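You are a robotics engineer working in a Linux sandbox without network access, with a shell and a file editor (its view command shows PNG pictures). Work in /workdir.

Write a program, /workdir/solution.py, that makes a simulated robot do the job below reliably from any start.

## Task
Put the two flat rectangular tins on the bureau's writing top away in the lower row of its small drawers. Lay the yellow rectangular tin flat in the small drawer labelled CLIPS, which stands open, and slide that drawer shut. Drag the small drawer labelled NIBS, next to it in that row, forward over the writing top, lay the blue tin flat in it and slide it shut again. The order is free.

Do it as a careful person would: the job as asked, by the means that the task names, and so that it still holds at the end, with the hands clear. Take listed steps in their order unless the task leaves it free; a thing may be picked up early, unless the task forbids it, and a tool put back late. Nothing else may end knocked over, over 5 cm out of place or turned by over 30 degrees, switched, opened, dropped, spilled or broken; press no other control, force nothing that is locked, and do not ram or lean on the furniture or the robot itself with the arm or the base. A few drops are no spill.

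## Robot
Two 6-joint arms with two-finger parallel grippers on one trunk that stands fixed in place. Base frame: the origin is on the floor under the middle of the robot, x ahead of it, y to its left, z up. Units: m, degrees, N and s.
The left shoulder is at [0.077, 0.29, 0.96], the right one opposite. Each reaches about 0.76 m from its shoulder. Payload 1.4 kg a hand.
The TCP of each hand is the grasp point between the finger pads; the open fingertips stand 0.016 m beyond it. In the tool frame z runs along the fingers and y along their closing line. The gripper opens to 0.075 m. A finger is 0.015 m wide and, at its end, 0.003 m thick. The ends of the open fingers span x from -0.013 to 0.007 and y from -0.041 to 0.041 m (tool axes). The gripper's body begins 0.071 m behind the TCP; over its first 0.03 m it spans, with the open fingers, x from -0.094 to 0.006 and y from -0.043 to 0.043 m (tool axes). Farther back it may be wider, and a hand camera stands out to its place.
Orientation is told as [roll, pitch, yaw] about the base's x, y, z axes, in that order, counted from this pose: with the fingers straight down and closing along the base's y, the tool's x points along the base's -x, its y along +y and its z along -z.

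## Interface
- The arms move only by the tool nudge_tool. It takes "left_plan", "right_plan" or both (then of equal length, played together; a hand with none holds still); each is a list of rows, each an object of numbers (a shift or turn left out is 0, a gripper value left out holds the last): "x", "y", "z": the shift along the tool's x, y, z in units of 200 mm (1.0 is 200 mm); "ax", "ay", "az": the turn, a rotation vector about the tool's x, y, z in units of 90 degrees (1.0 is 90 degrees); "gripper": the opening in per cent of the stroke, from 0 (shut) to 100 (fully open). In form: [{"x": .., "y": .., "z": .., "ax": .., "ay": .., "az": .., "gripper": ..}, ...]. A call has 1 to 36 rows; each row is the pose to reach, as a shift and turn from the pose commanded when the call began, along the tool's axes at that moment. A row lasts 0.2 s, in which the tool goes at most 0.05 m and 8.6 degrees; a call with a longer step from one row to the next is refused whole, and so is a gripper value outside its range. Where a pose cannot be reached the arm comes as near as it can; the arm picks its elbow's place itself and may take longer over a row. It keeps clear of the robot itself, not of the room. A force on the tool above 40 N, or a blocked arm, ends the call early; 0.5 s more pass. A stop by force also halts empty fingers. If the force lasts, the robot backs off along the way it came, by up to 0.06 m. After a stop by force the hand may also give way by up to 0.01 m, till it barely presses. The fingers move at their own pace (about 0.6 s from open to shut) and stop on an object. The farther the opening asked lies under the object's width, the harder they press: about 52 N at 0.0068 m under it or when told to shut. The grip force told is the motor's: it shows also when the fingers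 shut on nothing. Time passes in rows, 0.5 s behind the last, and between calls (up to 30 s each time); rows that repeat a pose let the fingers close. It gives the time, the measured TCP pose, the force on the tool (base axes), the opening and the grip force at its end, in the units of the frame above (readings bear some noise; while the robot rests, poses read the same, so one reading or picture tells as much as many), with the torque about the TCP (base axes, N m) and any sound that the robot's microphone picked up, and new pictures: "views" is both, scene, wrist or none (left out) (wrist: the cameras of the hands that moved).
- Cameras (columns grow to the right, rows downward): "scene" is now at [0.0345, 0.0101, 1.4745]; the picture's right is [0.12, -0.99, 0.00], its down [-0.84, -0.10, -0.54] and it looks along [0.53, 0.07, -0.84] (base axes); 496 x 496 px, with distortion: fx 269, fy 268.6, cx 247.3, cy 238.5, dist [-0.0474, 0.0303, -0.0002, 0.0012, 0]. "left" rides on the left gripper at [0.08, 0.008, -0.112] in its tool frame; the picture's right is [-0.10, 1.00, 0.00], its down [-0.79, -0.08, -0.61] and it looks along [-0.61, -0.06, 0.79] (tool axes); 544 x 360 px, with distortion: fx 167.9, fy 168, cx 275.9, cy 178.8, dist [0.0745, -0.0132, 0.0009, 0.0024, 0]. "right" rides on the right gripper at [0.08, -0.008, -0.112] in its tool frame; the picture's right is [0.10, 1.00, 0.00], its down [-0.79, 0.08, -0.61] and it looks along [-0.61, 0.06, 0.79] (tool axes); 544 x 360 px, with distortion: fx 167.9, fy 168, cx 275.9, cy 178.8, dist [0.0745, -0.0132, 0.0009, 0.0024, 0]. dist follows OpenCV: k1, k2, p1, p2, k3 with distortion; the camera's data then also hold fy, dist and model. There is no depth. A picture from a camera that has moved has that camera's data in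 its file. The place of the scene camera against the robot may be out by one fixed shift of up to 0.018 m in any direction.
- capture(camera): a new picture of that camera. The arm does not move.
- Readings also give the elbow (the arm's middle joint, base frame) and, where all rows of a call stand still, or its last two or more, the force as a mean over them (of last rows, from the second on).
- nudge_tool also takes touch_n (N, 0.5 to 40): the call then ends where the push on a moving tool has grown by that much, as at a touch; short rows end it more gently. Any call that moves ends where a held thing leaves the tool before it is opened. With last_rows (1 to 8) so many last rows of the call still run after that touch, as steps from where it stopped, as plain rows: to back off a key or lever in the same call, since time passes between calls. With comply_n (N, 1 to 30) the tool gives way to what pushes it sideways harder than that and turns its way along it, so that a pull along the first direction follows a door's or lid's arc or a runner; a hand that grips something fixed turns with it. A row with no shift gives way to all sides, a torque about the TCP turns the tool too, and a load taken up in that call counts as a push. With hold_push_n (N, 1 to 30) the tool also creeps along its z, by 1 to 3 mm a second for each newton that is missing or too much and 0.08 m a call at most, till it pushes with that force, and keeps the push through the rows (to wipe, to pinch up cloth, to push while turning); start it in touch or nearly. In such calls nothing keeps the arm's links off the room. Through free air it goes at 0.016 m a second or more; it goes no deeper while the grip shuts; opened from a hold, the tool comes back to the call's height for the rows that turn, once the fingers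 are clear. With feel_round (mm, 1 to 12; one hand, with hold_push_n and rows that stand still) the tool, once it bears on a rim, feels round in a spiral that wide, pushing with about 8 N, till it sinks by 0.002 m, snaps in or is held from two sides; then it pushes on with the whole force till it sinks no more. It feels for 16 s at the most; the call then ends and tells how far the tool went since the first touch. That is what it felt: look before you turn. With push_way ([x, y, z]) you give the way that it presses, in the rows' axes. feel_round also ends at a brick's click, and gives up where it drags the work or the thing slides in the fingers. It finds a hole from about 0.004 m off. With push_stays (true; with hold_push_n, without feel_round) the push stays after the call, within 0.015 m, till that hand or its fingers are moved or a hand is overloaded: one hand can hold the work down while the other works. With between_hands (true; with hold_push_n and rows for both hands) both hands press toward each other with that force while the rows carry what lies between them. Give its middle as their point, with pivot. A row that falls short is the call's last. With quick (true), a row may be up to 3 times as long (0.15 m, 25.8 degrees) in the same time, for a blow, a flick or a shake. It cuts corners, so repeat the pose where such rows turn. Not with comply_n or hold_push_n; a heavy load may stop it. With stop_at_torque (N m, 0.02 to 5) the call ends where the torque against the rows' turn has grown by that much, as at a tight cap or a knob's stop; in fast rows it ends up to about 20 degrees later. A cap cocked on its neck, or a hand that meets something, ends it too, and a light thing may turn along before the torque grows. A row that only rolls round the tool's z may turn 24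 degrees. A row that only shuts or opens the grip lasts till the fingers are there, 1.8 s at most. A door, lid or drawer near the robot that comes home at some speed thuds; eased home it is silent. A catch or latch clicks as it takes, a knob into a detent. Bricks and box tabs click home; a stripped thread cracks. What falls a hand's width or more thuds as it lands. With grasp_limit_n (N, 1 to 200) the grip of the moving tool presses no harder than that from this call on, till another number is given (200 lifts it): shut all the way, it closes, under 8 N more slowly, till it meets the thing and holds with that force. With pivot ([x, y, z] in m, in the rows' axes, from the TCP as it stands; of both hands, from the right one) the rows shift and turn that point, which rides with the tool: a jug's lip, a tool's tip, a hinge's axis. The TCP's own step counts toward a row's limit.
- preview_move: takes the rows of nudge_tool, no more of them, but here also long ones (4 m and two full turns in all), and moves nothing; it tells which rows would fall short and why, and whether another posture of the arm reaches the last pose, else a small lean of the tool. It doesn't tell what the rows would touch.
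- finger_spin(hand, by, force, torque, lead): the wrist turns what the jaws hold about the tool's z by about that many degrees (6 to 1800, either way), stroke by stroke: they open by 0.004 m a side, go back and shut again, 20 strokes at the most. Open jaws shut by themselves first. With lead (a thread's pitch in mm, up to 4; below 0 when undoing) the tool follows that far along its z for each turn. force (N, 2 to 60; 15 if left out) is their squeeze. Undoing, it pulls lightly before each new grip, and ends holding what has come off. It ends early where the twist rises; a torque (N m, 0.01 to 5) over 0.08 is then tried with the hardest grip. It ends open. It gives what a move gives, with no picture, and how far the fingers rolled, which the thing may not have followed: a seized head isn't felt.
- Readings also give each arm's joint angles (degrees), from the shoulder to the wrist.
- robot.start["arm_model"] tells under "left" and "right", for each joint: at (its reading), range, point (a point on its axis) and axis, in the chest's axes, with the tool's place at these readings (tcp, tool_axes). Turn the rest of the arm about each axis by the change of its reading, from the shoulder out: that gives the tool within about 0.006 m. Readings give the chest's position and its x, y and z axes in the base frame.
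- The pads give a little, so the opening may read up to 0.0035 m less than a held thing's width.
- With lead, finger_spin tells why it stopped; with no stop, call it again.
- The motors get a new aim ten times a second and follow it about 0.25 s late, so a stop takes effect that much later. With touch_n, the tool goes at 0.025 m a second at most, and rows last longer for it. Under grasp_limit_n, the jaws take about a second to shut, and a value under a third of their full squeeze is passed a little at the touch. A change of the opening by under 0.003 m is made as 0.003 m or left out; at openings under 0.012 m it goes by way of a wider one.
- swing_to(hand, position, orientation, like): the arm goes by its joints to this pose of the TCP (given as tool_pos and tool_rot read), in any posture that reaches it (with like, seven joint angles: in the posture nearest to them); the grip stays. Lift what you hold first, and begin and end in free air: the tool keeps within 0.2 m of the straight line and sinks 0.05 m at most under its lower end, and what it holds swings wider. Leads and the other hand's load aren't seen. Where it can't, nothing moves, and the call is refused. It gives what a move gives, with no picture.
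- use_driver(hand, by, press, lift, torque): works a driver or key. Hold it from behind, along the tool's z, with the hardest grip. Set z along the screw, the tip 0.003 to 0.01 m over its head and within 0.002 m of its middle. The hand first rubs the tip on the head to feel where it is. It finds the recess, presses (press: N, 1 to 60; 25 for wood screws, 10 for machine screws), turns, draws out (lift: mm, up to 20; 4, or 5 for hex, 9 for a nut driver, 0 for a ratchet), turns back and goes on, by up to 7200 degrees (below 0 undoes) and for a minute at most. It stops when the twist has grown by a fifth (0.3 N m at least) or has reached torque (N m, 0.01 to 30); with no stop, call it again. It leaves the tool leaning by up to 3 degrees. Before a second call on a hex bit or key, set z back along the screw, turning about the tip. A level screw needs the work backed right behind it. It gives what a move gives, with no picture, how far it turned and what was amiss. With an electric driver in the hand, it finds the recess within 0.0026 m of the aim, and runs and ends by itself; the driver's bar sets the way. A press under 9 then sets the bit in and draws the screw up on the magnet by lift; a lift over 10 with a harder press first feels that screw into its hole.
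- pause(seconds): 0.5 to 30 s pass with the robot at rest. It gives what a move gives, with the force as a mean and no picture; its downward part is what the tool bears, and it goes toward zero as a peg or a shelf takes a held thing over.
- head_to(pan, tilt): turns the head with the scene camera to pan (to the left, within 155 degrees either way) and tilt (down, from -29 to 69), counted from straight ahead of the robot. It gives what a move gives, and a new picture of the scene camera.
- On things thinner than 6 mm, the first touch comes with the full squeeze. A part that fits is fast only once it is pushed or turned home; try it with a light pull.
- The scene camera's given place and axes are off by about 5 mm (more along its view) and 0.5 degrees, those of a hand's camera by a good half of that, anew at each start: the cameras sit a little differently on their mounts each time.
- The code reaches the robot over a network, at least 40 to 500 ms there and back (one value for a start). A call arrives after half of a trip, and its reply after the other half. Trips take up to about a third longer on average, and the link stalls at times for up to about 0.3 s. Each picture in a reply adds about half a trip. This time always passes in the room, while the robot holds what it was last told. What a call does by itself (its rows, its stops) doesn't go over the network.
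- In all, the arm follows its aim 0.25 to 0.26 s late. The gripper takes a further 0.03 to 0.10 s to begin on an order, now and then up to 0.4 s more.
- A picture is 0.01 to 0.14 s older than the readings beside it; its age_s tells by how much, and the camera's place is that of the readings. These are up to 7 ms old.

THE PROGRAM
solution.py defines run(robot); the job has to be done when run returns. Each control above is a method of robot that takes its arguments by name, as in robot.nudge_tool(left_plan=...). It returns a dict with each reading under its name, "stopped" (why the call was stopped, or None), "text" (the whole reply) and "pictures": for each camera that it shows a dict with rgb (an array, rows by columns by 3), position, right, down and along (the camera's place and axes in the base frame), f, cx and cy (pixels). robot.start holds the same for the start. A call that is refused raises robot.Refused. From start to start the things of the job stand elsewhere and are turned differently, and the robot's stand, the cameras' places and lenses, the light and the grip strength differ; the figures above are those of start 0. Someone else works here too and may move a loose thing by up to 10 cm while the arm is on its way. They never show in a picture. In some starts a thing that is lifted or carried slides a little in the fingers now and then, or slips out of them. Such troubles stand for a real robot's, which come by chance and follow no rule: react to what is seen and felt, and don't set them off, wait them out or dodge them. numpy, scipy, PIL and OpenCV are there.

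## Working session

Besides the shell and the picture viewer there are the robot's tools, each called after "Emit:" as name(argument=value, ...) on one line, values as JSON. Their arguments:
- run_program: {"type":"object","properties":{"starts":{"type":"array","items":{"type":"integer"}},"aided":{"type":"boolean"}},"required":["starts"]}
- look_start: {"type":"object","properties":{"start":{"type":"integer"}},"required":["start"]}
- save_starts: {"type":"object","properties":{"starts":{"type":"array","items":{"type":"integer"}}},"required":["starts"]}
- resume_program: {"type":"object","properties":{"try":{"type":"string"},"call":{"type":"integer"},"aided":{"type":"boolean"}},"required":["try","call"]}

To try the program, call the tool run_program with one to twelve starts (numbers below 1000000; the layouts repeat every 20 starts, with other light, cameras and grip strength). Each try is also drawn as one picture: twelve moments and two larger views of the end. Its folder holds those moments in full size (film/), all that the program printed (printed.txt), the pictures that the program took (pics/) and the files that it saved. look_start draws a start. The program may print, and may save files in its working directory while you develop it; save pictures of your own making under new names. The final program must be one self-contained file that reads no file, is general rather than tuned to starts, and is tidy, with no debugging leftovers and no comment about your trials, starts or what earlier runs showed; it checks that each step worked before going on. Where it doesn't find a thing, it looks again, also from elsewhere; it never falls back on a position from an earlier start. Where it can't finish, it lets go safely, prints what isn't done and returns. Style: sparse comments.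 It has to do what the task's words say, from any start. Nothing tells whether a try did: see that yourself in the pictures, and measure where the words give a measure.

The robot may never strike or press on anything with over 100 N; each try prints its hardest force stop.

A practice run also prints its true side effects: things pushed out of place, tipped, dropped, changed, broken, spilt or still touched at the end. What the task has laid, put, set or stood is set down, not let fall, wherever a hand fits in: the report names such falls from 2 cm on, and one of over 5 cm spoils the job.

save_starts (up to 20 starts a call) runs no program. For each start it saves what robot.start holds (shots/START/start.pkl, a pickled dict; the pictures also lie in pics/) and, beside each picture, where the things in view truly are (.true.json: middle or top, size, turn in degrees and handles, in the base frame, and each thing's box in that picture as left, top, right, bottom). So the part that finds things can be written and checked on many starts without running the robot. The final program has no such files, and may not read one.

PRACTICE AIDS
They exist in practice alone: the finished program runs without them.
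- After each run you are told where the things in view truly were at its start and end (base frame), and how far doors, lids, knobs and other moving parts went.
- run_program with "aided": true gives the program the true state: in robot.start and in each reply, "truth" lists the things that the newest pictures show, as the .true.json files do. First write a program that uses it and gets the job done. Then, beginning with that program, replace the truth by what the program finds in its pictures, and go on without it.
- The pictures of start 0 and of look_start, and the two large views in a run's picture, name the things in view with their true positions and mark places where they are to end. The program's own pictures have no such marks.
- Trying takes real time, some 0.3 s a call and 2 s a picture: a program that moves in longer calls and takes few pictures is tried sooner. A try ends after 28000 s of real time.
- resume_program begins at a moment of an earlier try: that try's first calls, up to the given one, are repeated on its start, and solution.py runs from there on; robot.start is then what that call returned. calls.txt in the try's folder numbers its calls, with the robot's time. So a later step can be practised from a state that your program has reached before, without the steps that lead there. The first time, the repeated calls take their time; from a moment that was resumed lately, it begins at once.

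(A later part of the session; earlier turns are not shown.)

Emit:
run_program(starts=[0,1,11,12,19,8])

```text
start 0: the program ran to its end; ended at 71 s after 22 calls; force stops 0; side effects: none; picture: runs/006_start0/film.png
truly, at the start (base frame, m): paper clip tin middle [0.601, 0.007, 0.782], turned -70.0 degrees; clips drawer middle [0.708, 0.086, 0.812], slid to 0.112 (shut 0.0, open 0.112); nibs drawer middle [0.82, -0.064, 0.812], slid to 0.0 (shut 0.0, open 0.112); nib tin middle [0.603, -0.123, 0.782], turned 127.0 degrees; polishing block middle [0.541, -0.33, 0.792], turned -80.0 degrees
truly, at the end (base frame, m): paper clip tin middle [0.601, 0.007, 0.782], turned -70.0 degrees; pigeon clips top [0.74, 0.086, 0.794], turned 0.0 degrees; clips drawer middle [0.708, 0.086, 0.812], slid to 0.112 (shut 0.0, open 0.112); nibs drawer middle [0.82, -0.064, 0.812], slid to 0.0 (shut 0.0, open 0.112); nib tin middle [0.603, -0.123, 0.782], turned 127.0 degrees; polishing block middle [0.541, -0.33, 0.792], turned -80.0 degrees; label pad middle [0.65, 0.5, 0.807], turned 0.0 degrees; beeswax tin middle [0.696, -0.33, 0.787], turned -90.0 degrees
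truly, parts that move: clips drawer slides from 0 (shut) to 112 (open) mm: 112 at the start, 112 to 112 on the way, 112 at the end; nibs drawer slides from 0 (shut) to 112 (open) mm: 0 at the start, 0 to 0 on the way, 0 at the end; bills drawer slides from 0 (shut) to 112 (open) mm: 0 at the start, 0 to 0 on the way, 0 at the end; receipts drawer slides from 0 (shut) to 112 (open) mm: 0 at the start, 0 to 0 on the way, 0 at the end; recipes drawer slides from 0 (shut) to 112 (open) mm: 0 at the start, 0 to 0 on the way, 0 at the end; left cookbook cupboard door turns from 0 (shut) to 100 (open) degrees: 0 at the start, 0 to 0 on the way, 0 at the end; sealing wax drawer slides from 0 (shut) to 112 (open) mm: 0 at the start, 0 to 0 on the way, 0 at the end; top bureau drawer slides from 0 (shut) to 304 (open) mm: 0 at the start, 0 to 0 on the way, 0 at the end
layout 0
l dq [ 0.1 -1.   0.5 -0.6  0.5 -0.1] [-1 -1  1 -1  1 -1] err [-0.6  1.2  2.5] 
r dq [-0.2 -1.3  0.3  0.1  0.5 -0.2] [-1 -1  1 -1  1 -1] err [-2.5 -2.3  3.2] 
l dq [-0.  -0.1  0.1  0.2 -0.3 -0.4] [ 1  1 -1  1 -1 -1] err [-0.8  0.1 -0.6] 
l dq [ 0.2 -0.5  0.4 -0.5  0.3  0.1] [ 1 -1  1 -1  1  1] err [-0.5 -0.9  3.5] 
l dq [ 0.   0.4 -0.7  0.1  0.3  0.1] [ 1  1 -1  1  1  1] err [ 2.  -1.4  1.4] 
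l dq [-0.3  0.1  0.6 -1.  -0.4 -0.3] [-1  1  1 -1 -1 -1] err [ 1.1  1.5 -2.8] 
l dq [ 0.2 -0.1  0.3 -0.4  0.2  0.4] [ 1 -1  1 -1  1  1] err [-0.7 -1.1  0.5] 
l dq [-0.3 -0.2  0.2 -0.4 -0.1 -0.2] [-1  1 -1  1 -1 -1] err [1.5 2.2 1.2] 
l dq [ 0.2 -0.1 -0.2  0.3 -0.1 -0.4] [ 1 -1  1 -1 -1 -1] err [-0.5 -1.7  1.5] 
l dq [ 0.3  0.3 -0.8  0.4  0.2  0. ] [ 1  1 -1  1  1  1] err [ 1.  -3.2  1.6] 
l dq [-0.6 -0.3 -0.4 -0.1 -0.3  0.1] [-1 -1  1  1  1  1] err [0.7 1.8 4.9] 
r dq [ 0.2 -0.4  0.2  0.2  0.2  0. ] [ 1  1 -1  1  1  1] err [-1.3  0.7  2.4] 
r dq [-0.3 -0.1  0.3 -0.3 -0.4 -0.1] [-1 -1  1 -1 -1 -1] err [ 0.5 -2.4  0.3] 
r dq [ 0.1 -0.  -0.2  0.  -0.2 -0.1] [ 1  1 -1  1 -1  1] err [-0.3  1.5  1.9] 
r dq [ 0.   0.1  0.1 -0.7  0.3 -0. ] [ 1 -1  1 -1  1  1] err [1.4 0.2 0.1] 
r dq [-0.2 -0.2  0.7 -0.4 -0.   0. ] [-1  1 -1  1  1  1] err [ 0.2 -2.4 -2.1] 
r dq [ 0.  -0.2  0.8 -1.  -0.1 -0.2] [ 1 -1  1 -1 -1 -1] err [ 0.5  0.5 -1.2] 
r dq [-0.1  0.2 -0.3 -0.6  0.2 -0.1] [ 1  1 -1 -1  1  1] err [ 3.2 -0.   1. ] 
r dq [-0.   0.3 -0.4  0.1  0.2 -0.1] [-1  1 -1  1 -1 -1] err [ 1.3 -0.5 -0.1] 
r dq [-0.2 -0.6 -0.4  0.1  0.3  0.3] [-1 -1  1 -1  1  1] err [-0.1 -1.4  5.3]

start 1: the program ran to its end; ended at 53 s after 21 calls; force stops 0; side effects: none; picture: runs/006_start1/film.png
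truly, at the start (base frame, m): paper clip tin middle [0.404, -0.317, 0.782], turned 58.0 degrees; pigeon clips top [0.549, -0.498, 0.794], turned -45.0 degrees; clips drawer middle [0.526, -0.475, 0.812], slid to 0.112 (shut 0.0, open 0.112); nibs drawer middle [0.5, -0.66, 0.812], slid to 0.0 (shut 0.0, open 0.112); nib tin middle [0.307, -0.492, 0.782], turned -166.0 degrees; receipts drawer middle [0.5, -0.66, 0.897], slid to 0.0 (shut 0.0, open 0.112); polishing block middle [0.159, -0.642, 0.792], turned -125.0 degrees; cakes tin middle [0.606, -0.6, 1.051], turned -139.0 degrees; bills drawer middle [0.606, -0.554, 0.897], slid to 0.0 (shut 0.0, open 0.112); recipes drawer middle [0.394, -0.766, 0.897], slid to 0.0 (shut 0.0, open 0.112); left cookbook cupboard door middle [0.506, -0.56, 1.287], turned to 0.0 degrees (shut 0.0, open 100.0); sealing wax drawer middle [0.394, -0.766, 0.812], slid to 0.0 (shut 0.0, open 0.112); beeswax tin middle [0.224, -0.761, 0.787], turned -135.0 degrees; top bureau drawer middle [0.33, -0.599, 0.648], slid to 0.0 (shut 0.0, open 0.304); bread tin middle [0.331, -0.874, 1.051], turned -148.0 degrees; mocha cup middle [0.526, -0.657, 1.307], turned 174.0 degrees
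truly, at the end (base frame, m): paper clip tin middle [0.404, -0.317, 0.782], turned 58.0 degrees; clips drawer middle [0.526, -0.475, 0.812], slid to 0.112 (shut 0.0, open 0.112); nibs drawer middle [0.5, -0.66, 0.812], slid to 0.0 (shut 0.0, open 0.112); nib tin middle [0.307, -0.492, 0.782], turned -166.0 degrees; bills drawer middle [0.606, -0.554, 0.897], slid to 0.0 (shut 0.0, open 0.112); left cookbook cupboard door middle [0.506, -0.56, 1.287], turned to 0.0 degrees (shut 0.0, open 100.0); cakes tin middle [0.606, -0.6, 1.051], turned -139.0 degrees; receipts drawer middle [0.5, -0.66, 0.897], slid to 0.0 (shut 0.0, open 0.112); soups tin middle [0.515, -0.687, 1.051], turned -130.0 degrees
truly, parts that move: clips drawer slides from 0 (shut) to 112 (open) mm: 112 at the start, 112 to 112 on the way, 112 at the end; nibs drawer slides from 0 (shut) to 112 (open) mm: 0 at the start, 0 to 0 on the way, 0 at the end; receipts drawer slides from 0 (shut) to 112 (open) mm: 0 at the start, 0 to 0 on the way, 0 at the end; bills drawer slides from 0 (shut) to 112 (open) mm: 0 at the start, 0 to 0 on the way, 0 at the end; recipes drawer slides from 0 (shut) to 112 (open) mm: 0 at the start, 0 to 0 on the way, 0 at the end; left cookbook cupboard door turns from 0 (shut) to 100 (open) degrees: 0 at the start, 0 to 0 on the way, 0 at the end; sealing wax drawer slides from 0 (shut) to 112 (open) mm: 0 at the start, 0 to 0 on the way, 0 at the end; top bureau drawer slides from 0 (shut) to 304 (open) mm: 0 at the start, 0 to 0 on the way, 0 at the end
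layout 1
l dq [ 0.  -0.6 -0.2 -0.1 -0.1 -0. ] [-1 -1  1 -1 -1 -1] err [ 0.  -0.3  4.4] 
r dq [-0.1 -1.   0.1 -0.3  0.4  0.1] [ 1 -1  1 -1  1  1] err [-0.7 -1.5  4.7] 
l dq [-0.3  0.7  0.5 -0.6 -0.4 -0.5] [-1  1  1  1  1  1] err [-0.   1.6 -4.9] 
r dq [ 0.6  0.6 -0.2  0.4 -0.2  0.2] [ 1  1 -1  1 -1 -1] err [-2.9  1.6 -2.5] 
r dq [-0.1  0.4 -0.4 -0.1  0.1  0.1] [-1  1 -1 -1  1  1] err [ 2.2 -1.1  1.3] 
r dq [-0.2  0.2 -0.3  0.1 -0.2  0.1] [-1  1 -1  1 -1 -1] err [ 0.7 -0.6 -0.2] 
r dq [-0.1 -0.8  0.2 -0.4  0.  -0.4] [-1 -1  1 -1 -1 -1] err [-0.  -0.9  3.3] 
r dq [ 0.3  0.5 -0.5  0.1  0.2  0.1] [ 1  1 -1  1  1  1] err [ 1.8  0.8 -0.3] 
r dq [-0.3  0.3 -0.1 -0.  -0.3 -0.4] [-1  1 -1  1 -1 -1] err [ 0.2 -1.6 -1. ] 
r dq [ 0.2 -0.8 -0.  -0.1  0.1  0. ] [ 1 -1  1 -1  1  1] err [1.  0.7 3.8] 
r dq [-0.2  0.1 -0.1 -0.3 -0.2 -0.2] [-1  1 -1 -1 -1 -1] err [ 0.9 -1.7  0.6] 
r dq [-0.1  0.1 -0.2  0.1  0.3  0.2] [-1  1 -1  1  1  1] err [-0.1 -1.5  0. ] 
r dq [ 0.1 -0.5 -0.  -0.3 -0.4 -0.2] [ 1 -1  1 -1 -1 -1] err [1.3 1.4 4. ] 
r dq [-0.1  0.4 -0.5  0.4 -0.1 -0.3] [ 1  1 -1  1  1 -1] err [ 0.8 -0.4  0.1] 
r dq [-0.6 -0.7 -0.   0.1 -0.5 -0.1] [-1 -1  1 -1  1  1] err [ 0.3 -1.9  3.8] 
r dq [ 0.2  0.5 -0.4  0.1  0.  -0.1] [ 1  1 -1  1 -1 -1] err [ 1.6  0.5 -0.4] 
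r dq [-0.1  0.1 -0.  -0.6  0.2  0.2] [-1  1 -1 -1  1  1] err [ 1.7 -2.  -0. ] 
r dq [-0.1 -0.6  0.3 -0.2  0.1 -0.2] [-1 -1  1 -1 -1 -1] err [-0.5 -0.7  3. ] 
r dq [ 0.4 -0.7 -0.4  0.  -0.1  0.4] [ 1 -1 -1  1  1  1] err [-0.1  2.5  6.3]

start 11: the program ran to its end; ended at 61 s after 22 calls; force stops 0; side effects: none; picture: runs/006_start11/film.png
truly, at the start (base frame, m): paper clip tin middle [0.456, 0.236, 0.782], turned 86.0 degrees; pigeon clips top [0.69, 0.236, 0.794], turned 0.0 degrees; clips drawer middle [0.658, 0.236, 0.812], slid to 0.112 (shut 0.0, open 0.112); nibs drawer middle [0.77, 0.086, 0.812], slid to 0.0 (shut 0.0, open 0.112); nib tin middle [0.539, 0.057, 0.782], turned 78.0 degrees; polishing block middle [0.562, -0.18, 0.792], turned -80.0 degrees; beeswax tin middle [0.646, -0.18, 0.787], turned -90.0 degrees
truly, at the end (base frame, m): paper clip tin middle [0.456, 0.236, 0.782], turned 86.0 degrees; pigeon clips top [0.69, 0.236, 0.794], turned 0.0 degrees; clips drawer middle [0.658, 0.236, 0.812], slid to 0.112 (shut 0.0, open 0.112); nibs drawer middle [0.77, 0.086, 0.812], slid to 0.0 (shut 0.0, open 0.112); nib tin middle [0.539, 0.057, 0.782], turned 78.0 degrees; polishing block middle [0.562, -0.18, 0.792], turned -80.0 degrees; beeswax tin middle [0.646, -0.18, 0.787], turned -90.0 degrees
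truly, parts that move: clips drawer slides from 0 (shut) to 112 (open) mm: 112 at the start, 112 to 112 on the way, 112 at the end; nibs drawer slides from 0 (shut) to 112 (open) mm: 0 at the start, 0 to 0 on the way, 0 at the end; receipts drawer slides from 0 (shut) to 112 (open) mm: 0 at the start, 0 to 0 on the way, 0 at the end; bills drawer slides from 0 (shut) to 112 (open) mm: 0 at the start, 0 to 0 on the way, 0 at the end; top bureau drawer slides from 0 (shut) to 304 (open) mm: 0 at the start, 0 to 0 on the way, 0 at the end; recipes drawer slides from 0 (shut) to 112 (open) mm: 0 at the start, 0 to 0 on the way, 0 at the end; sealing wax drawer slides from 0 (shut) to 112 (open) mm: 0 at the start, 0 to 0 on the way, 0 at the end; left cookbook cupboard door turns from 0 (shut) to 100 (open) degrees: 0 at the start, 0 to 0 on the way, 0 at the end
layout 11
l dq [-0.2 -0.8  0.1 -0.2 -0.8  0.2] [ 1 -1  1 -1 -1  1] err [-0.7 -1.8  3.6] 
r dq [ 0.2 -0.4 -0.2 -0.3 -0.3 -0.2] [-1 -1  1 -1 -1 -1] err [0.8 1.5 4.3] 
l dq [ 0.1 -0.2  0.1 -0.1 -0.1 -0.4] [ 1  1 -1  1 -1 -1] err [-0.1 -0.5  0.9] 
l dq [-0.  -0.  -0.1 -0.5  0.2  0.2] [-1 -1  1 -1  1  1] err [2.5 0.2 1.8] 
l dq [ 0.5 -0.1  0.1 -0.4  0.   0.5] [ 1  1 -1 -1 -1  1] err [-1.5 -4.6  0.8] 
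l dq [-0.2  0.   0.3 -0.6 -0.   0.2] [-1  1 -1  1 -1  1] err [ 1.5  0.7 -1.4] 
l dq [ 0.3  0.1  0.4 -0.4 -0.3  0.3] [ 1  1  1 -1 -1 -1] err [-2.1 -2.8 -2.3] 
l dq [-0.3 -0.1  0.1 -0.5 -0.3 -0.1] [-1 -1  1 -1 -1  1] err [2.  1.4 1.2] 
l dq [ 0.2  0.1 -0.2 -0.  -0.  -0.3] [ 1  1 -1  1 -1 -1] err [ 0.3 -1.5  0.9] 
l dq [-0.1 -0.2  0.1 -0.  -0.   0.3] [-1 -1  1 -1 -1  1] err [-0.3  0.6  1.2] 
l dq [-0.2 -0.9  0.3 -0.1 -0.  -0. ] [-1 -1  1  1  1  1] err [-1.4  0.6  1.8] 
r dq [ 0.2 -0.   0.1 -0.6  0.   0.2] [ 1  1 -1 -1 -1  1] err [-0.5  2.6  1.2] 
r dq [ 0.1 -0.  -0.  -0.3 -0.1 -0. ] [ 1  1 -1  1  1 -1] err [-0.2  2.   0.9] 
r dq [ 0.  -0.7  0.7 -1.  -0.3 -0.2] [ 1  1 -1 -1 -1 -1] err [0.3 2.  5.8] 
r dq [-0.  -0.4  0.7 -0.2  0.  -0.1] [-1 -1  1  1 -1 -1] err [-1.2 -1.4 -0.1] 
r dq [-0.1 -0.2  0.3 -1.1 -0.4  0.2] [ 1  1 -1 -1  1  1] err [2.  2.1 4.2] 
r dq [ 0.2 -0.2  0.1 -0.4  0.2  0.2] [ 1 -1  1 -1  1  1] err [-0.5  1.2  2.7] 
r dq [ 0.1 -0.2  0.2 -0.4 -0.1 -0.2] [ 1  1 -1  1 -1 -1] err [-0.2  1.4  2.3] 
r dq [-0.2  0.1 -0.1 -0.2 -0.2 -0.2] [-1 -1  1 -1 -1 -1] err [ 1.6 -0.6 -0.1] 
r dq [-0.  -0.6 -0.  -0.2 -0.2 -0.1] [-1 -1  1 -1 -1 -1] err [-0.1  0.4  3.7]

start 12: the program ran to its end; ended at 62 s after 22 calls; force stops 0; side effects: none; picture: runs/006_start12/film.png
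truly, at the start (base frame, m): paper clip tin middle [0.58, -0.002, 0.782], turned 44.0 degrees; clips drawer middle [0.708, -0.014, 0.812], slid to 0.112 (shut 0.0, open 0.112); nibs drawer middle [0.82, -0.164, 0.812], slid to 0.0 (shut 0.0, open 0.112); nib tin middle [0.515, -0.194, 0.782], turned 159.0 degrees; polishing block middle [0.566, -0.366, 0.792], turned -80.0 degrees; beeswax tin middle [0.696, -0.43, 0.787], turned -90.0 degrees; top bureau drawer middle [0.657, -0.24, 0.648], slid to 0.0 (shut 0.0, open 0.304)
truly, at the end (base frame, m): paper clip tin middle [0.58, -0.002, 0.782], turned 44.0 degrees; pigeon clips top [0.74, -0.014, 0.794], turned 0.0 degrees; clips drawer middle [0.708, -0.014, 0.812], slid to 0.112 (shut 0.0, open 0.112); nibs drawer middle [0.82, -0.164, 0.812], slid to 0.0 (shut 0.0, open 0.112); nib tin middle [0.515, -0.194, 0.782], turned 159.0 degrees; polishing block middle [0.566, -0.366, 0.792], turned -80.0 degrees; label pad middle [0.65, 0.4, 0.807], turned 0.0 degrees
truly, parts that move: clips drawer slides from 0 (shut) to 112 (open) mm: 112 at the start, 112 to 112 on the way, 112 at the end; nibs drawer slides from 0 (shut) to 112 (open) mm: 0 at the start, 0 to 0 on the way, 0 at the end; top bureau drawer slides from 0 (shut) to 304 (open) mm: 0 at the start, 0 to 0 on the way, 0 at the end; bills drawer slides from 0 (shut) to 112 (open) mm: 0 at the start, 0 to 0 on the way, 0 at the end; receipts drawer slides from 0 (shut) to 112 (open) mm: 0 at the start, 0 to 0 on the way, 0 at the end; left cookbook cupboard door turns from 0 (shut) to 100 (open) degrees: 0 at the start, 0 to 0 on the way, 0 at the end; recipes drawer slides from 0 (shut) to 112 (open) mm: 0 at the start, 0 to 0 on the way, 0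 at the end; sealing wax drawer slides from 0 (shut) to 112 (open) mm: 0 at the start, 0 to 0 on the way, 0 at the end
layout 12
l dq [ 0.  -0.8 -0.2 -0.1 -0.  -0.2] [-1 -1  1 -1 -1 -1] err [-0.5  0.   4.8] 
r dq [ 0.7 -0.4 -0.2 -0.2  1.   0.3] [-1 -1  1 -1 -1 -1] err [0.3 0.6 3.8] 
l dq [ 0.2  0.5 -1.3  0.2  0.  -0.1] [ 1  1 -1 -1 -1 -1] err [ 2.  -3.2  3.6] 
l dq [-0.   0.1  0.3  0.3 -0.2 -0.2] [ 1 -1  1  1  1 -1] err [-1.6  1.1 -3.6] 
l dq [-0.1 -0.1  0.2 -0.2 -0.2  0.1] [-1 -1  1 -1 -1  1] err [0.3 0.5 0.5] 
l dq [ 0.2  0.4 -1.7  0.5  0.3 -0.2] [ 1  1 -1 -1 -1 -1] err [ 1.3 -3.8  6. ] 
l dq [ 0.1 -0.2  1.  -0.3 -0.1  0.2] [ 1 -1  1 -1  1  1] err [-3.2  0.7 -4.7] 
l dq [-0.1 -0.1 -0.1 -0.3  0.  -0.4] [-1 -1  1 -1 -1 -1] err [1.8 0.3 2.3] 
l dq [ 0.2  0.1 -0.2 -0.3  0.4  0.1] [ 1  1 -1 -1  1  1] err [ 0.3 -1.8  1.2] 
l dq [-0.   0.2 -0.4  0.   0.2 -0. ] [-1 -1  1  1  1  1] err [ 1.8 -0.2  1.5] 
l dq [-0.1 -0.6 -0.4  0.3 -0.3 -0.1] [-1 -1  1  1 -1 -1] err [-0.6 -0.3  5.2] 
r dq [ 0.1 -0.1 -0.4  0.6 -0.   0. ] [ 1  1 -1  1 -1 -1] err [-1.3  0.7  2.3] 
r dq [-0.1 -0.4  0.3 -0.4  0.2  0.4] [-1 -1  1 -1 -1  1] err [ 0.3 -0.8  2.9] 
r dq [ 0.1  0.5 -0.6  0.   0.2  0.2] [ 1  1 -1  1  1  1] err [ 2.   1.3 -0.1] 
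r dq [-0.3  0.5 -1.   0.6  0.1 -0. ] [-1  1 -1  1  1 -1] err [ 2.2 -1.9  1.4] 
r dq [ 0.2  0.7 -1.5 -0.3 -0.1 -0.2] [ 1  1 -1 -1 -1 -1] err [3.2 4.6 2.9] 
r dq [-0.2  0.3 -0.7 -0.  -0.2 -0. ] [-1 -1  1 -1 -1  1] err [ 2.4 -0.8  1.8] 
r dq [ 0.1  1.  -1.7  0.6  0.1 -0.1] [ 1  1 -1  1  1  1] err [ 1.4  0.9 -0.9] 
r dq [0.1 0.  0.7 0.4 0.3 0.1] [-1 -1  1 -1  1 -1] err [-3.8 -2.  -6.5] 
r dq [ 0.1 -0.4 -0.1 -0.4  0.2  0. ] [-1 -1  1  1 -1 -1] err [ 0.8 -0.1  4. ]

start 19: the program ran to its end; ended at 52 s after 21 calls; force stops 0; side effects: none; picture: runs/006_start19/film.png
truly, at the start (base frame, m): paper clip tin middle [0.694, -0.299, 0.782], turned -165.0 degrees; pigeon clips top [0.686, -0.44, 0.794], turned -90.0 degrees; clips drawer middle [0.686, -0.408, 0.812], slid to 0.112 (shut 0.0, open 0.112); nibs drawer middle [0.536, -0.52, 0.812], slid to 0.0 (shut 0.0, open 0.112); nib tin middle [0.594, -0.275, 0.782], turned -153.0 degrees; beeswax tin middle [0.27, -0.396, 0.787], turned 180.0 degrees; polishing block middle [0.332, -0.266, 0.792], turned -170.0 degrees; coins drawer middle [0.236, -0.52, 0.897], slid to 0.0 (shut 0.0, open 0.112); spare keys drawer middle [0.236, -0.52, 0.812], slid to 0.0 (shut 0.0, open 0.112); recipes drawer middle [0.386, -0.52, 0.897], slid to 0.0 (shut 0.0, open 0.112); sealing wax drawer middle [0.386, -0.52, 0.812], slid to 0.0 (shut 0.0, open 0.112); jams tin middle [0.392, -0.551, 1.051], turned 178.0 degrees; receipts drawer middle [0.536, -0.52, 0.897], slid to 0.0 (shut 0.0, open 0.112); right cookbook cupboard door middle [0.308, -0.454, 1.287], turned to 0.0 degrees (shut 0.0, open 100.0); top bureau drawer middle [0.46, -0.357, 0.648], slid to 0.0 (shut 0.0, open 0.304); soups tin middle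 [0.528, -0.55, 1.051], turned -175.0 degrees
truly, at the end (base frame, m): paper clip tin middle [0.694, -0.299, 0.782], turned -165.0 degrees; pigeon clips top [0.686, -0.44, 0.794], turned -90.0 degrees; clips drawer middle [0.686, -0.408, 0.812], slid to 0.112 (shut 0.0, open 0.112); nibs drawer middle [0.536, -0.52, 0.812], slid to 0.0 (shut 0.0, open 0.112); nib tin middle [0.594, -0.275, 0.782], turned -153.0 degrees; polishing block middle [0.332, -0.266, 0.792], turned -170.0 degrees; beeswax tin middle [0.27, -0.396, 0.787], turned 180.0 degrees; recipes drawer middle [0.386, -0.52, 0.897], slid to 0.0 (shut 0.0, open 0.112); jams tin middle [0.392, -0.551, 1.051], turned 178.0 degrees; coins drawer middle [0.236, -0.52, 0.897], slid to 0.0 (shut 0.0, open 0.112); sealing wax drawer middle [0.386, -0.52, 0.812], slid to 0.0 (shut 0.0, open 0.112); spare keys drawer middle [0.236, -0.52, 0.812], slid to 0.0 (shut 0.0, open 0.112); right cookbook cupboard door middle [0.308, -0.454, 1.287], turned to 0.0 degrees (shut 0.0, open 100.0); receipts drawer middle [0.536, -0.52, 0.897], slid to 0.0 (shut 0.0, open 0.112); mocha cup middle [0.341, -0.536, 1.307], turned 129.0 degrees; top bureau drawer middle [0.46, -0.357, 0.648], slid to 0.0 (shut 0.0, open 0.304)
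truly, parts that move: clips drawer slides from 0 (shut) to 112 (open) mm: 112 at the start, 112 to 112 on the way, 112 at the end; nibs drawer slides from 0 (shut) to 112 (open) mm: 0 at the start, 0 to 0 on the way, 0 at the end; coins drawer slides from 0 (shut) to 112 (open) mm: 0 at the start, 0 to 0 on the way, 0 at the end; spare keys drawer slides from 0 (shut) to 112 (open) mm: 0 at the start, 0 to 0 on the way, 0 at the end; recipes drawer slides from 0 (shut) to 112 (open) mm: 0 at the start, 0 to 0 on the way, 0 at the end; sealing wax drawer slides from 0 (shut) to 112 (open) mm: 0 at the start, 0 to 0 on the way, 0 at the end; receipts drawer slides from 0 (shut) to 112 (open) mm: 0 at the start, 0 to 0 on the way, 0 at the end; right cookbook cupboard door turns from 0 (shut) to 100 (open) degrees: 0 at the start, 0 to 0 on the way, 0 at the end
layout 19
l dq [-0.1 -0.6 -0.1 -0.1  0.6 -0.1] [-1 -1  1 -1  1 -1] err [-0.4  2.1  3.7] 
r dq [-0.  -0.6  0.  -0.2 -0.2  0.1] [ 1 -1  1 -1  1  1] err [-0.3  0.8  3.3] 
l dq [-0.6  0.9  0.7 -0.3 -0.4  0. ] [-1  1  1  1 -1  1] err [-1.1  1.1 -8.2] 
r dq [ 0.   0.7  0.8 -1.   0.6  0.1] [ 1  1 -1  1  1 -1] err [ 2.2  0.8 -5.8] 
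r dq [-0.3  0.1  0.3 -1.5 -0.3 -0.5] [-1  1 -1 -1  1  1] err [ 2.8 -1.4  0.1] 
r dq [ 0.2 -0.6 -0.  -0.2  0.1 -0.1] [ 1 -1 -1  1 -1  1] err [0.6 1.3 4.6] 
r dq [-0.1 -0.1 -0.6 -0.1  0.2  0.4] [-1 -1 -1 -1  1  1] err [ 3.1 -0.8  4.7] 
r dq [ 0.5 -0.5  0.3 -0.2  0.1  0.7] [ 1 -1  1 -1  1  1] err [-1.1  3.1  2.1] 
r dq [-0.  -0.2  0.5 -0.8  0.2  0.4] [-1  1 -1  1 -1  1] err [ 1.3 -0.2  0.1] 
r dq [-0.2 -0.3  0.2 -0.7 -0.2 -0.3] [-1 -1  1 -1 -1 -1] err [ 1.5 -1.1  2.1] 
r dq [ 0.2 -0.4  1.1 -1.  -0.1  0.2] [ 1  1 -1  1 -1  1] err [ 0.5  1.8 -1.1] 
r dq [-0.   0.1 -0.8  0.1 -0.2 -0.3] [ 1 -1  1 -1  1 -1] err [3.2 1.4 2.8] 
r dq [-0.   0.1 -0.3 -0.   0.1 -0.2] [-1  1 -1  1 -1 -1] err [ 0.9 -0.3  0.7] 
r dq [ 0.   0.3  0.5 -0.2 -0.3 -0.3] [ 1  1  1 -1  1 -1] err [-0.8  1.1 -6.1] 
r dq [ 0.2  0.4 -1.1  0.3 -0.2  0.2] [ 1  1 -1  1  1  1] err [1.8 2.5 1.3] 
r dq [-0.1 -0.7  0.7 -0.6  0.  -0.2] [-1 -1  1 -1 -1 -1] err [-1.3 -1.3  2.8] 
r dq [ 0.1 -0.2  0.1 -0.4 -0.4  0.2] [ 1  1 -1  1  1  1] err [1.  2.2 1.2] 
r dq [ 0.   0.2 -0.4  0.6  0.2 -0.3] [-1 -1  1  1 -1 -1] err [-0.7 -0.7  0. ] 
r dq [ 0.1 -0.6 -0.3  0.6  0.2  0. ] [-1 -1  1 -1 -1 -1] err [-1.7 -0.1  3.4]

start 8: the program ran to its end; ended at 58 s after 21 calls; force stops 0; side effects: none; picture: runs/006_start8/film.png
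truly, at the start (base frame, m): paper clip tin middle [0.572, -0.406, 0.782], turned -164.0 degrees; pigeon clips top [0.686, -0.541, 0.794], turned -90.0 degrees; clips drawer middle [0.686, -0.508, 0.812], slid to 0.112 (shut 0.0, open 0.112); nibs drawer middle [0.536, -0.62, 0.812], slid to 0.0 (shut 0.0, open 0.112); nib tin middle [0.538, -0.322, 0.782], turned 115.0 degrees; polishing block middle [0.27, -0.403, 0.792], turned -170.0 degrees; beeswax tin middle [0.27, -0.496, 0.787], turned 180.0 degrees; coins drawer middle [0.236, -0.62, 0.897], slid to 0.0 (shut 0.0, open 0.112); recipes drawer middle [0.386, -0.62, 0.897], slid to 0.0 (shut 0.0, open 0.112); jams tin middle [0.392, -0.651, 1.051], turned 177.0 degrees; spare keys drawer middle [0.236, -0.62, 0.812], slid to 0.0 (shut 0.0, open 0.112); sealing wax drawer middle [0.386, -0.62, 0.812], slid to 0.0 (shut 0.0, open 0.112); right cookbook cupboard door middle [0.308, -0.554, 1.287], turned to 0.0 degrees (shut 0.0, open 100.0); receipts drawer middle [0.536, -0.62, 0.897], slid to 0.0 (shut 0.0, open 0.112); top bureau drawer middle [0.46, -0.457, 0.648], slid to 0.0 (shut 0.0, open 0.304); mocha cup middle [0.341, -0.636, 1.307], turned 129.0 degrees
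truly, at the end (base frame, m): paper clip tin middle [0.572, -0.406, 0.782], turned -164.0 degrees; pigeon clips top [0.686, -0.541, 0.794], turned -90.0 degrees; clips drawer middle [0.686, -0.508, 0.812], slid to 0.112 (shut 0.0, open 0.112); nibs drawer middle [0.536, -0.62, 0.812], slid to 0.0 (shut 0.0, open 0.112); nib tin middle [0.538, -0.322, 0.782], turned 115.0 degrees; polishing block middle [0.27, -0.403, 0.792], turned -170.0 degrees; beeswax tin middle [0.27, -0.496, 0.787], turned 180.0 degrees; recipes drawer middle [0.386, -0.62, 0.897], slid to 0.0 (shut 0.0, open 0.112); coins drawer middle [0.236, -0.62, 0.897], slid to 0.0 (shut 0.0, open 0.112); jams tin middle [0.392, -0.651, 1.051], turned 177.0 degrees; bread tin middle [0.266, -0.652, 1.051], turned 167.0 degrees; right cookbook cupboard door middle [0.308, -0.554, 1.287], turned to 0.0 degrees (shut 0.0, open 100.0); sealing wax drawer middle [0.386, -0.62, 0.812], slid to 0.0 (shut 0.0, open 0.112); receipts drawer middle [0.536, -0.62, 0.897], slid to 0.0 (shut 0.0, open 0.112); top bureau drawer middle [0.46, -0.457, 0.648], slid to 0.0 (shut 0.0, open 0.304); mocha cup middle [0.341, -0.636, 1.307], turned 129.0 degrees
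truly, parts that move: clips drawer slides from 0 (shut) to 112 (open) mm: 112 at the start, 112 to 112 on the way, 112 at the end; nibs drawer slides from 0 (shut) to 112 (open) mm: 0 at the start, 0 to 0 on the way, 0 at the end; coins drawer slides from 0 (shut) to 112 (open) mm: 0 at the start, 0 to 0 on the way, 0 at the end; recipes drawer slides from 0 (shut) to 112 (open) mm: 0 at the start, 0 to 0 on the way, 0 at the end; spare keys drawer slides from 0 (shut) to 112 (open) mm: 0 at the start, 0 to 0 on the way, 0 at the end; sealing wax drawer slides from 0 (shut) to 112 (open) mm: 0 at the start, 0 to 0 on the way, 0 at the end; right cookbook cupboard door turns from 0 (shut) to 100 (open) degrees: 0 at the start, 0 to 0 on the way, 0 at the end; receipts drawer slides from 0 (shut) to 112 (open) mm: 0 at the start, 0 to 0 on the way, 0 at the end
layout 8
l dq [ 0.5 -0.7 -0.1 -0.1  1.   0. ] [-1 -1  1 -1  1 -1] err [-0.5  0.9  4. ] 
r dq [-0.1 -0.9  0.1 -0.1 -0.1 -0.1] [ 1 -1  1 -1  1  1] err [-0.9 -0.3  3.5] 
l dq [ 0.3  0.5  0.2 -0.3  0.1 -0.3] [-1  1  1  1 -1 -1] err [ 1.3  0.4 -2.8] 
r dq [ 0.3  1.  -0.2 -0.5  0.6  1. ] [ 1  1 -1  1  1  1] err [ 1.   2.9 -1.2] 
r dq [-0.2 -0.5  0.8 -1.4 -0.   0.2] [-1  1 -1 -1  1  1] err [ 2.1 -2.2  3.7] 
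r dq [-0.1  0.   0.1  0.3  0.3  0.3] [-1 -1  1  1  1  1] err [-1.6 -1.1 -0.6] 
r dq [ 0.2  0.3 -0.7 -0.1 -0.1 -0.2] [ 1  1 -1 -1 -1 -1] err [3.2 1.9 1.8] 
r dq [-0.1 -0.3  0.1 -0.1 -0.4 -0.2] [ 1 -1  1 -1 -1 -1] err [0.4 0.4 1.4] 
r dq [ 0.1  0.1 -0.4  0.3  0.   0.2] [ 1  1 -1  1  1  1] err [1.2 1.2 1.4] 
r dq [ 0.   0.2 -0.6  0.3 -0.1 -0.2] [-1  1 -1  1 -1 -1] err [1.6 0.2 1.3] 
r dq [ 0.1 -0.2  0.1  0.2 -0.  -0.1] [ 1 -1  1 -1  1 -1] err [-0.4  1.1  1.2] 
r dq [ 0.  -0.2 -0.4  0.1 -0.1 -0.3] [-1 -1 -1  1 -1 -1] err [1.4 0.1 4.2] 
r dq [ 0.2  0.4 -0.9  0.4  0.2  0.5] [ 1  1 -1 -1  1  1] err [2.6 2.1 1.6] 
r dq [ 0.1 -0.2  0.4 -0.1 -0.  -0.2] [-1 -1  1  1 -1 -1] err [-1.2  0.9 -0.6] 
r dq [-0.   0.  -0.  -0.3 -0.3  0.1] [ 1  1 -1  1 -1  1] err [ 1.2  0.7 -0. ] 
r dq [ 0.1 -0.1  0.3 -0.3  0.3 -0.3] [-1  1  1 -1  1 -1] err [-0.8 -0.5 -0.4] 
r dq [ 0.1 -0.3  0.2 -0.4  0.2  0. ] [-1 -1 -1  1 -1  1] err [1.1 0.  1.7] 
r dq [ 0.2 -0.4  0.7 -0.2  0.1  0. ] [ 1 -1  1  1  1  1] err [-1.8  1.6 -0.5] 
r dq [ 0.2 -0.6 -0.   0.  -0.2 -0.1] [ 1 -1  1 -1 -1 -1] err [-0.8  1.4  2.7]
```

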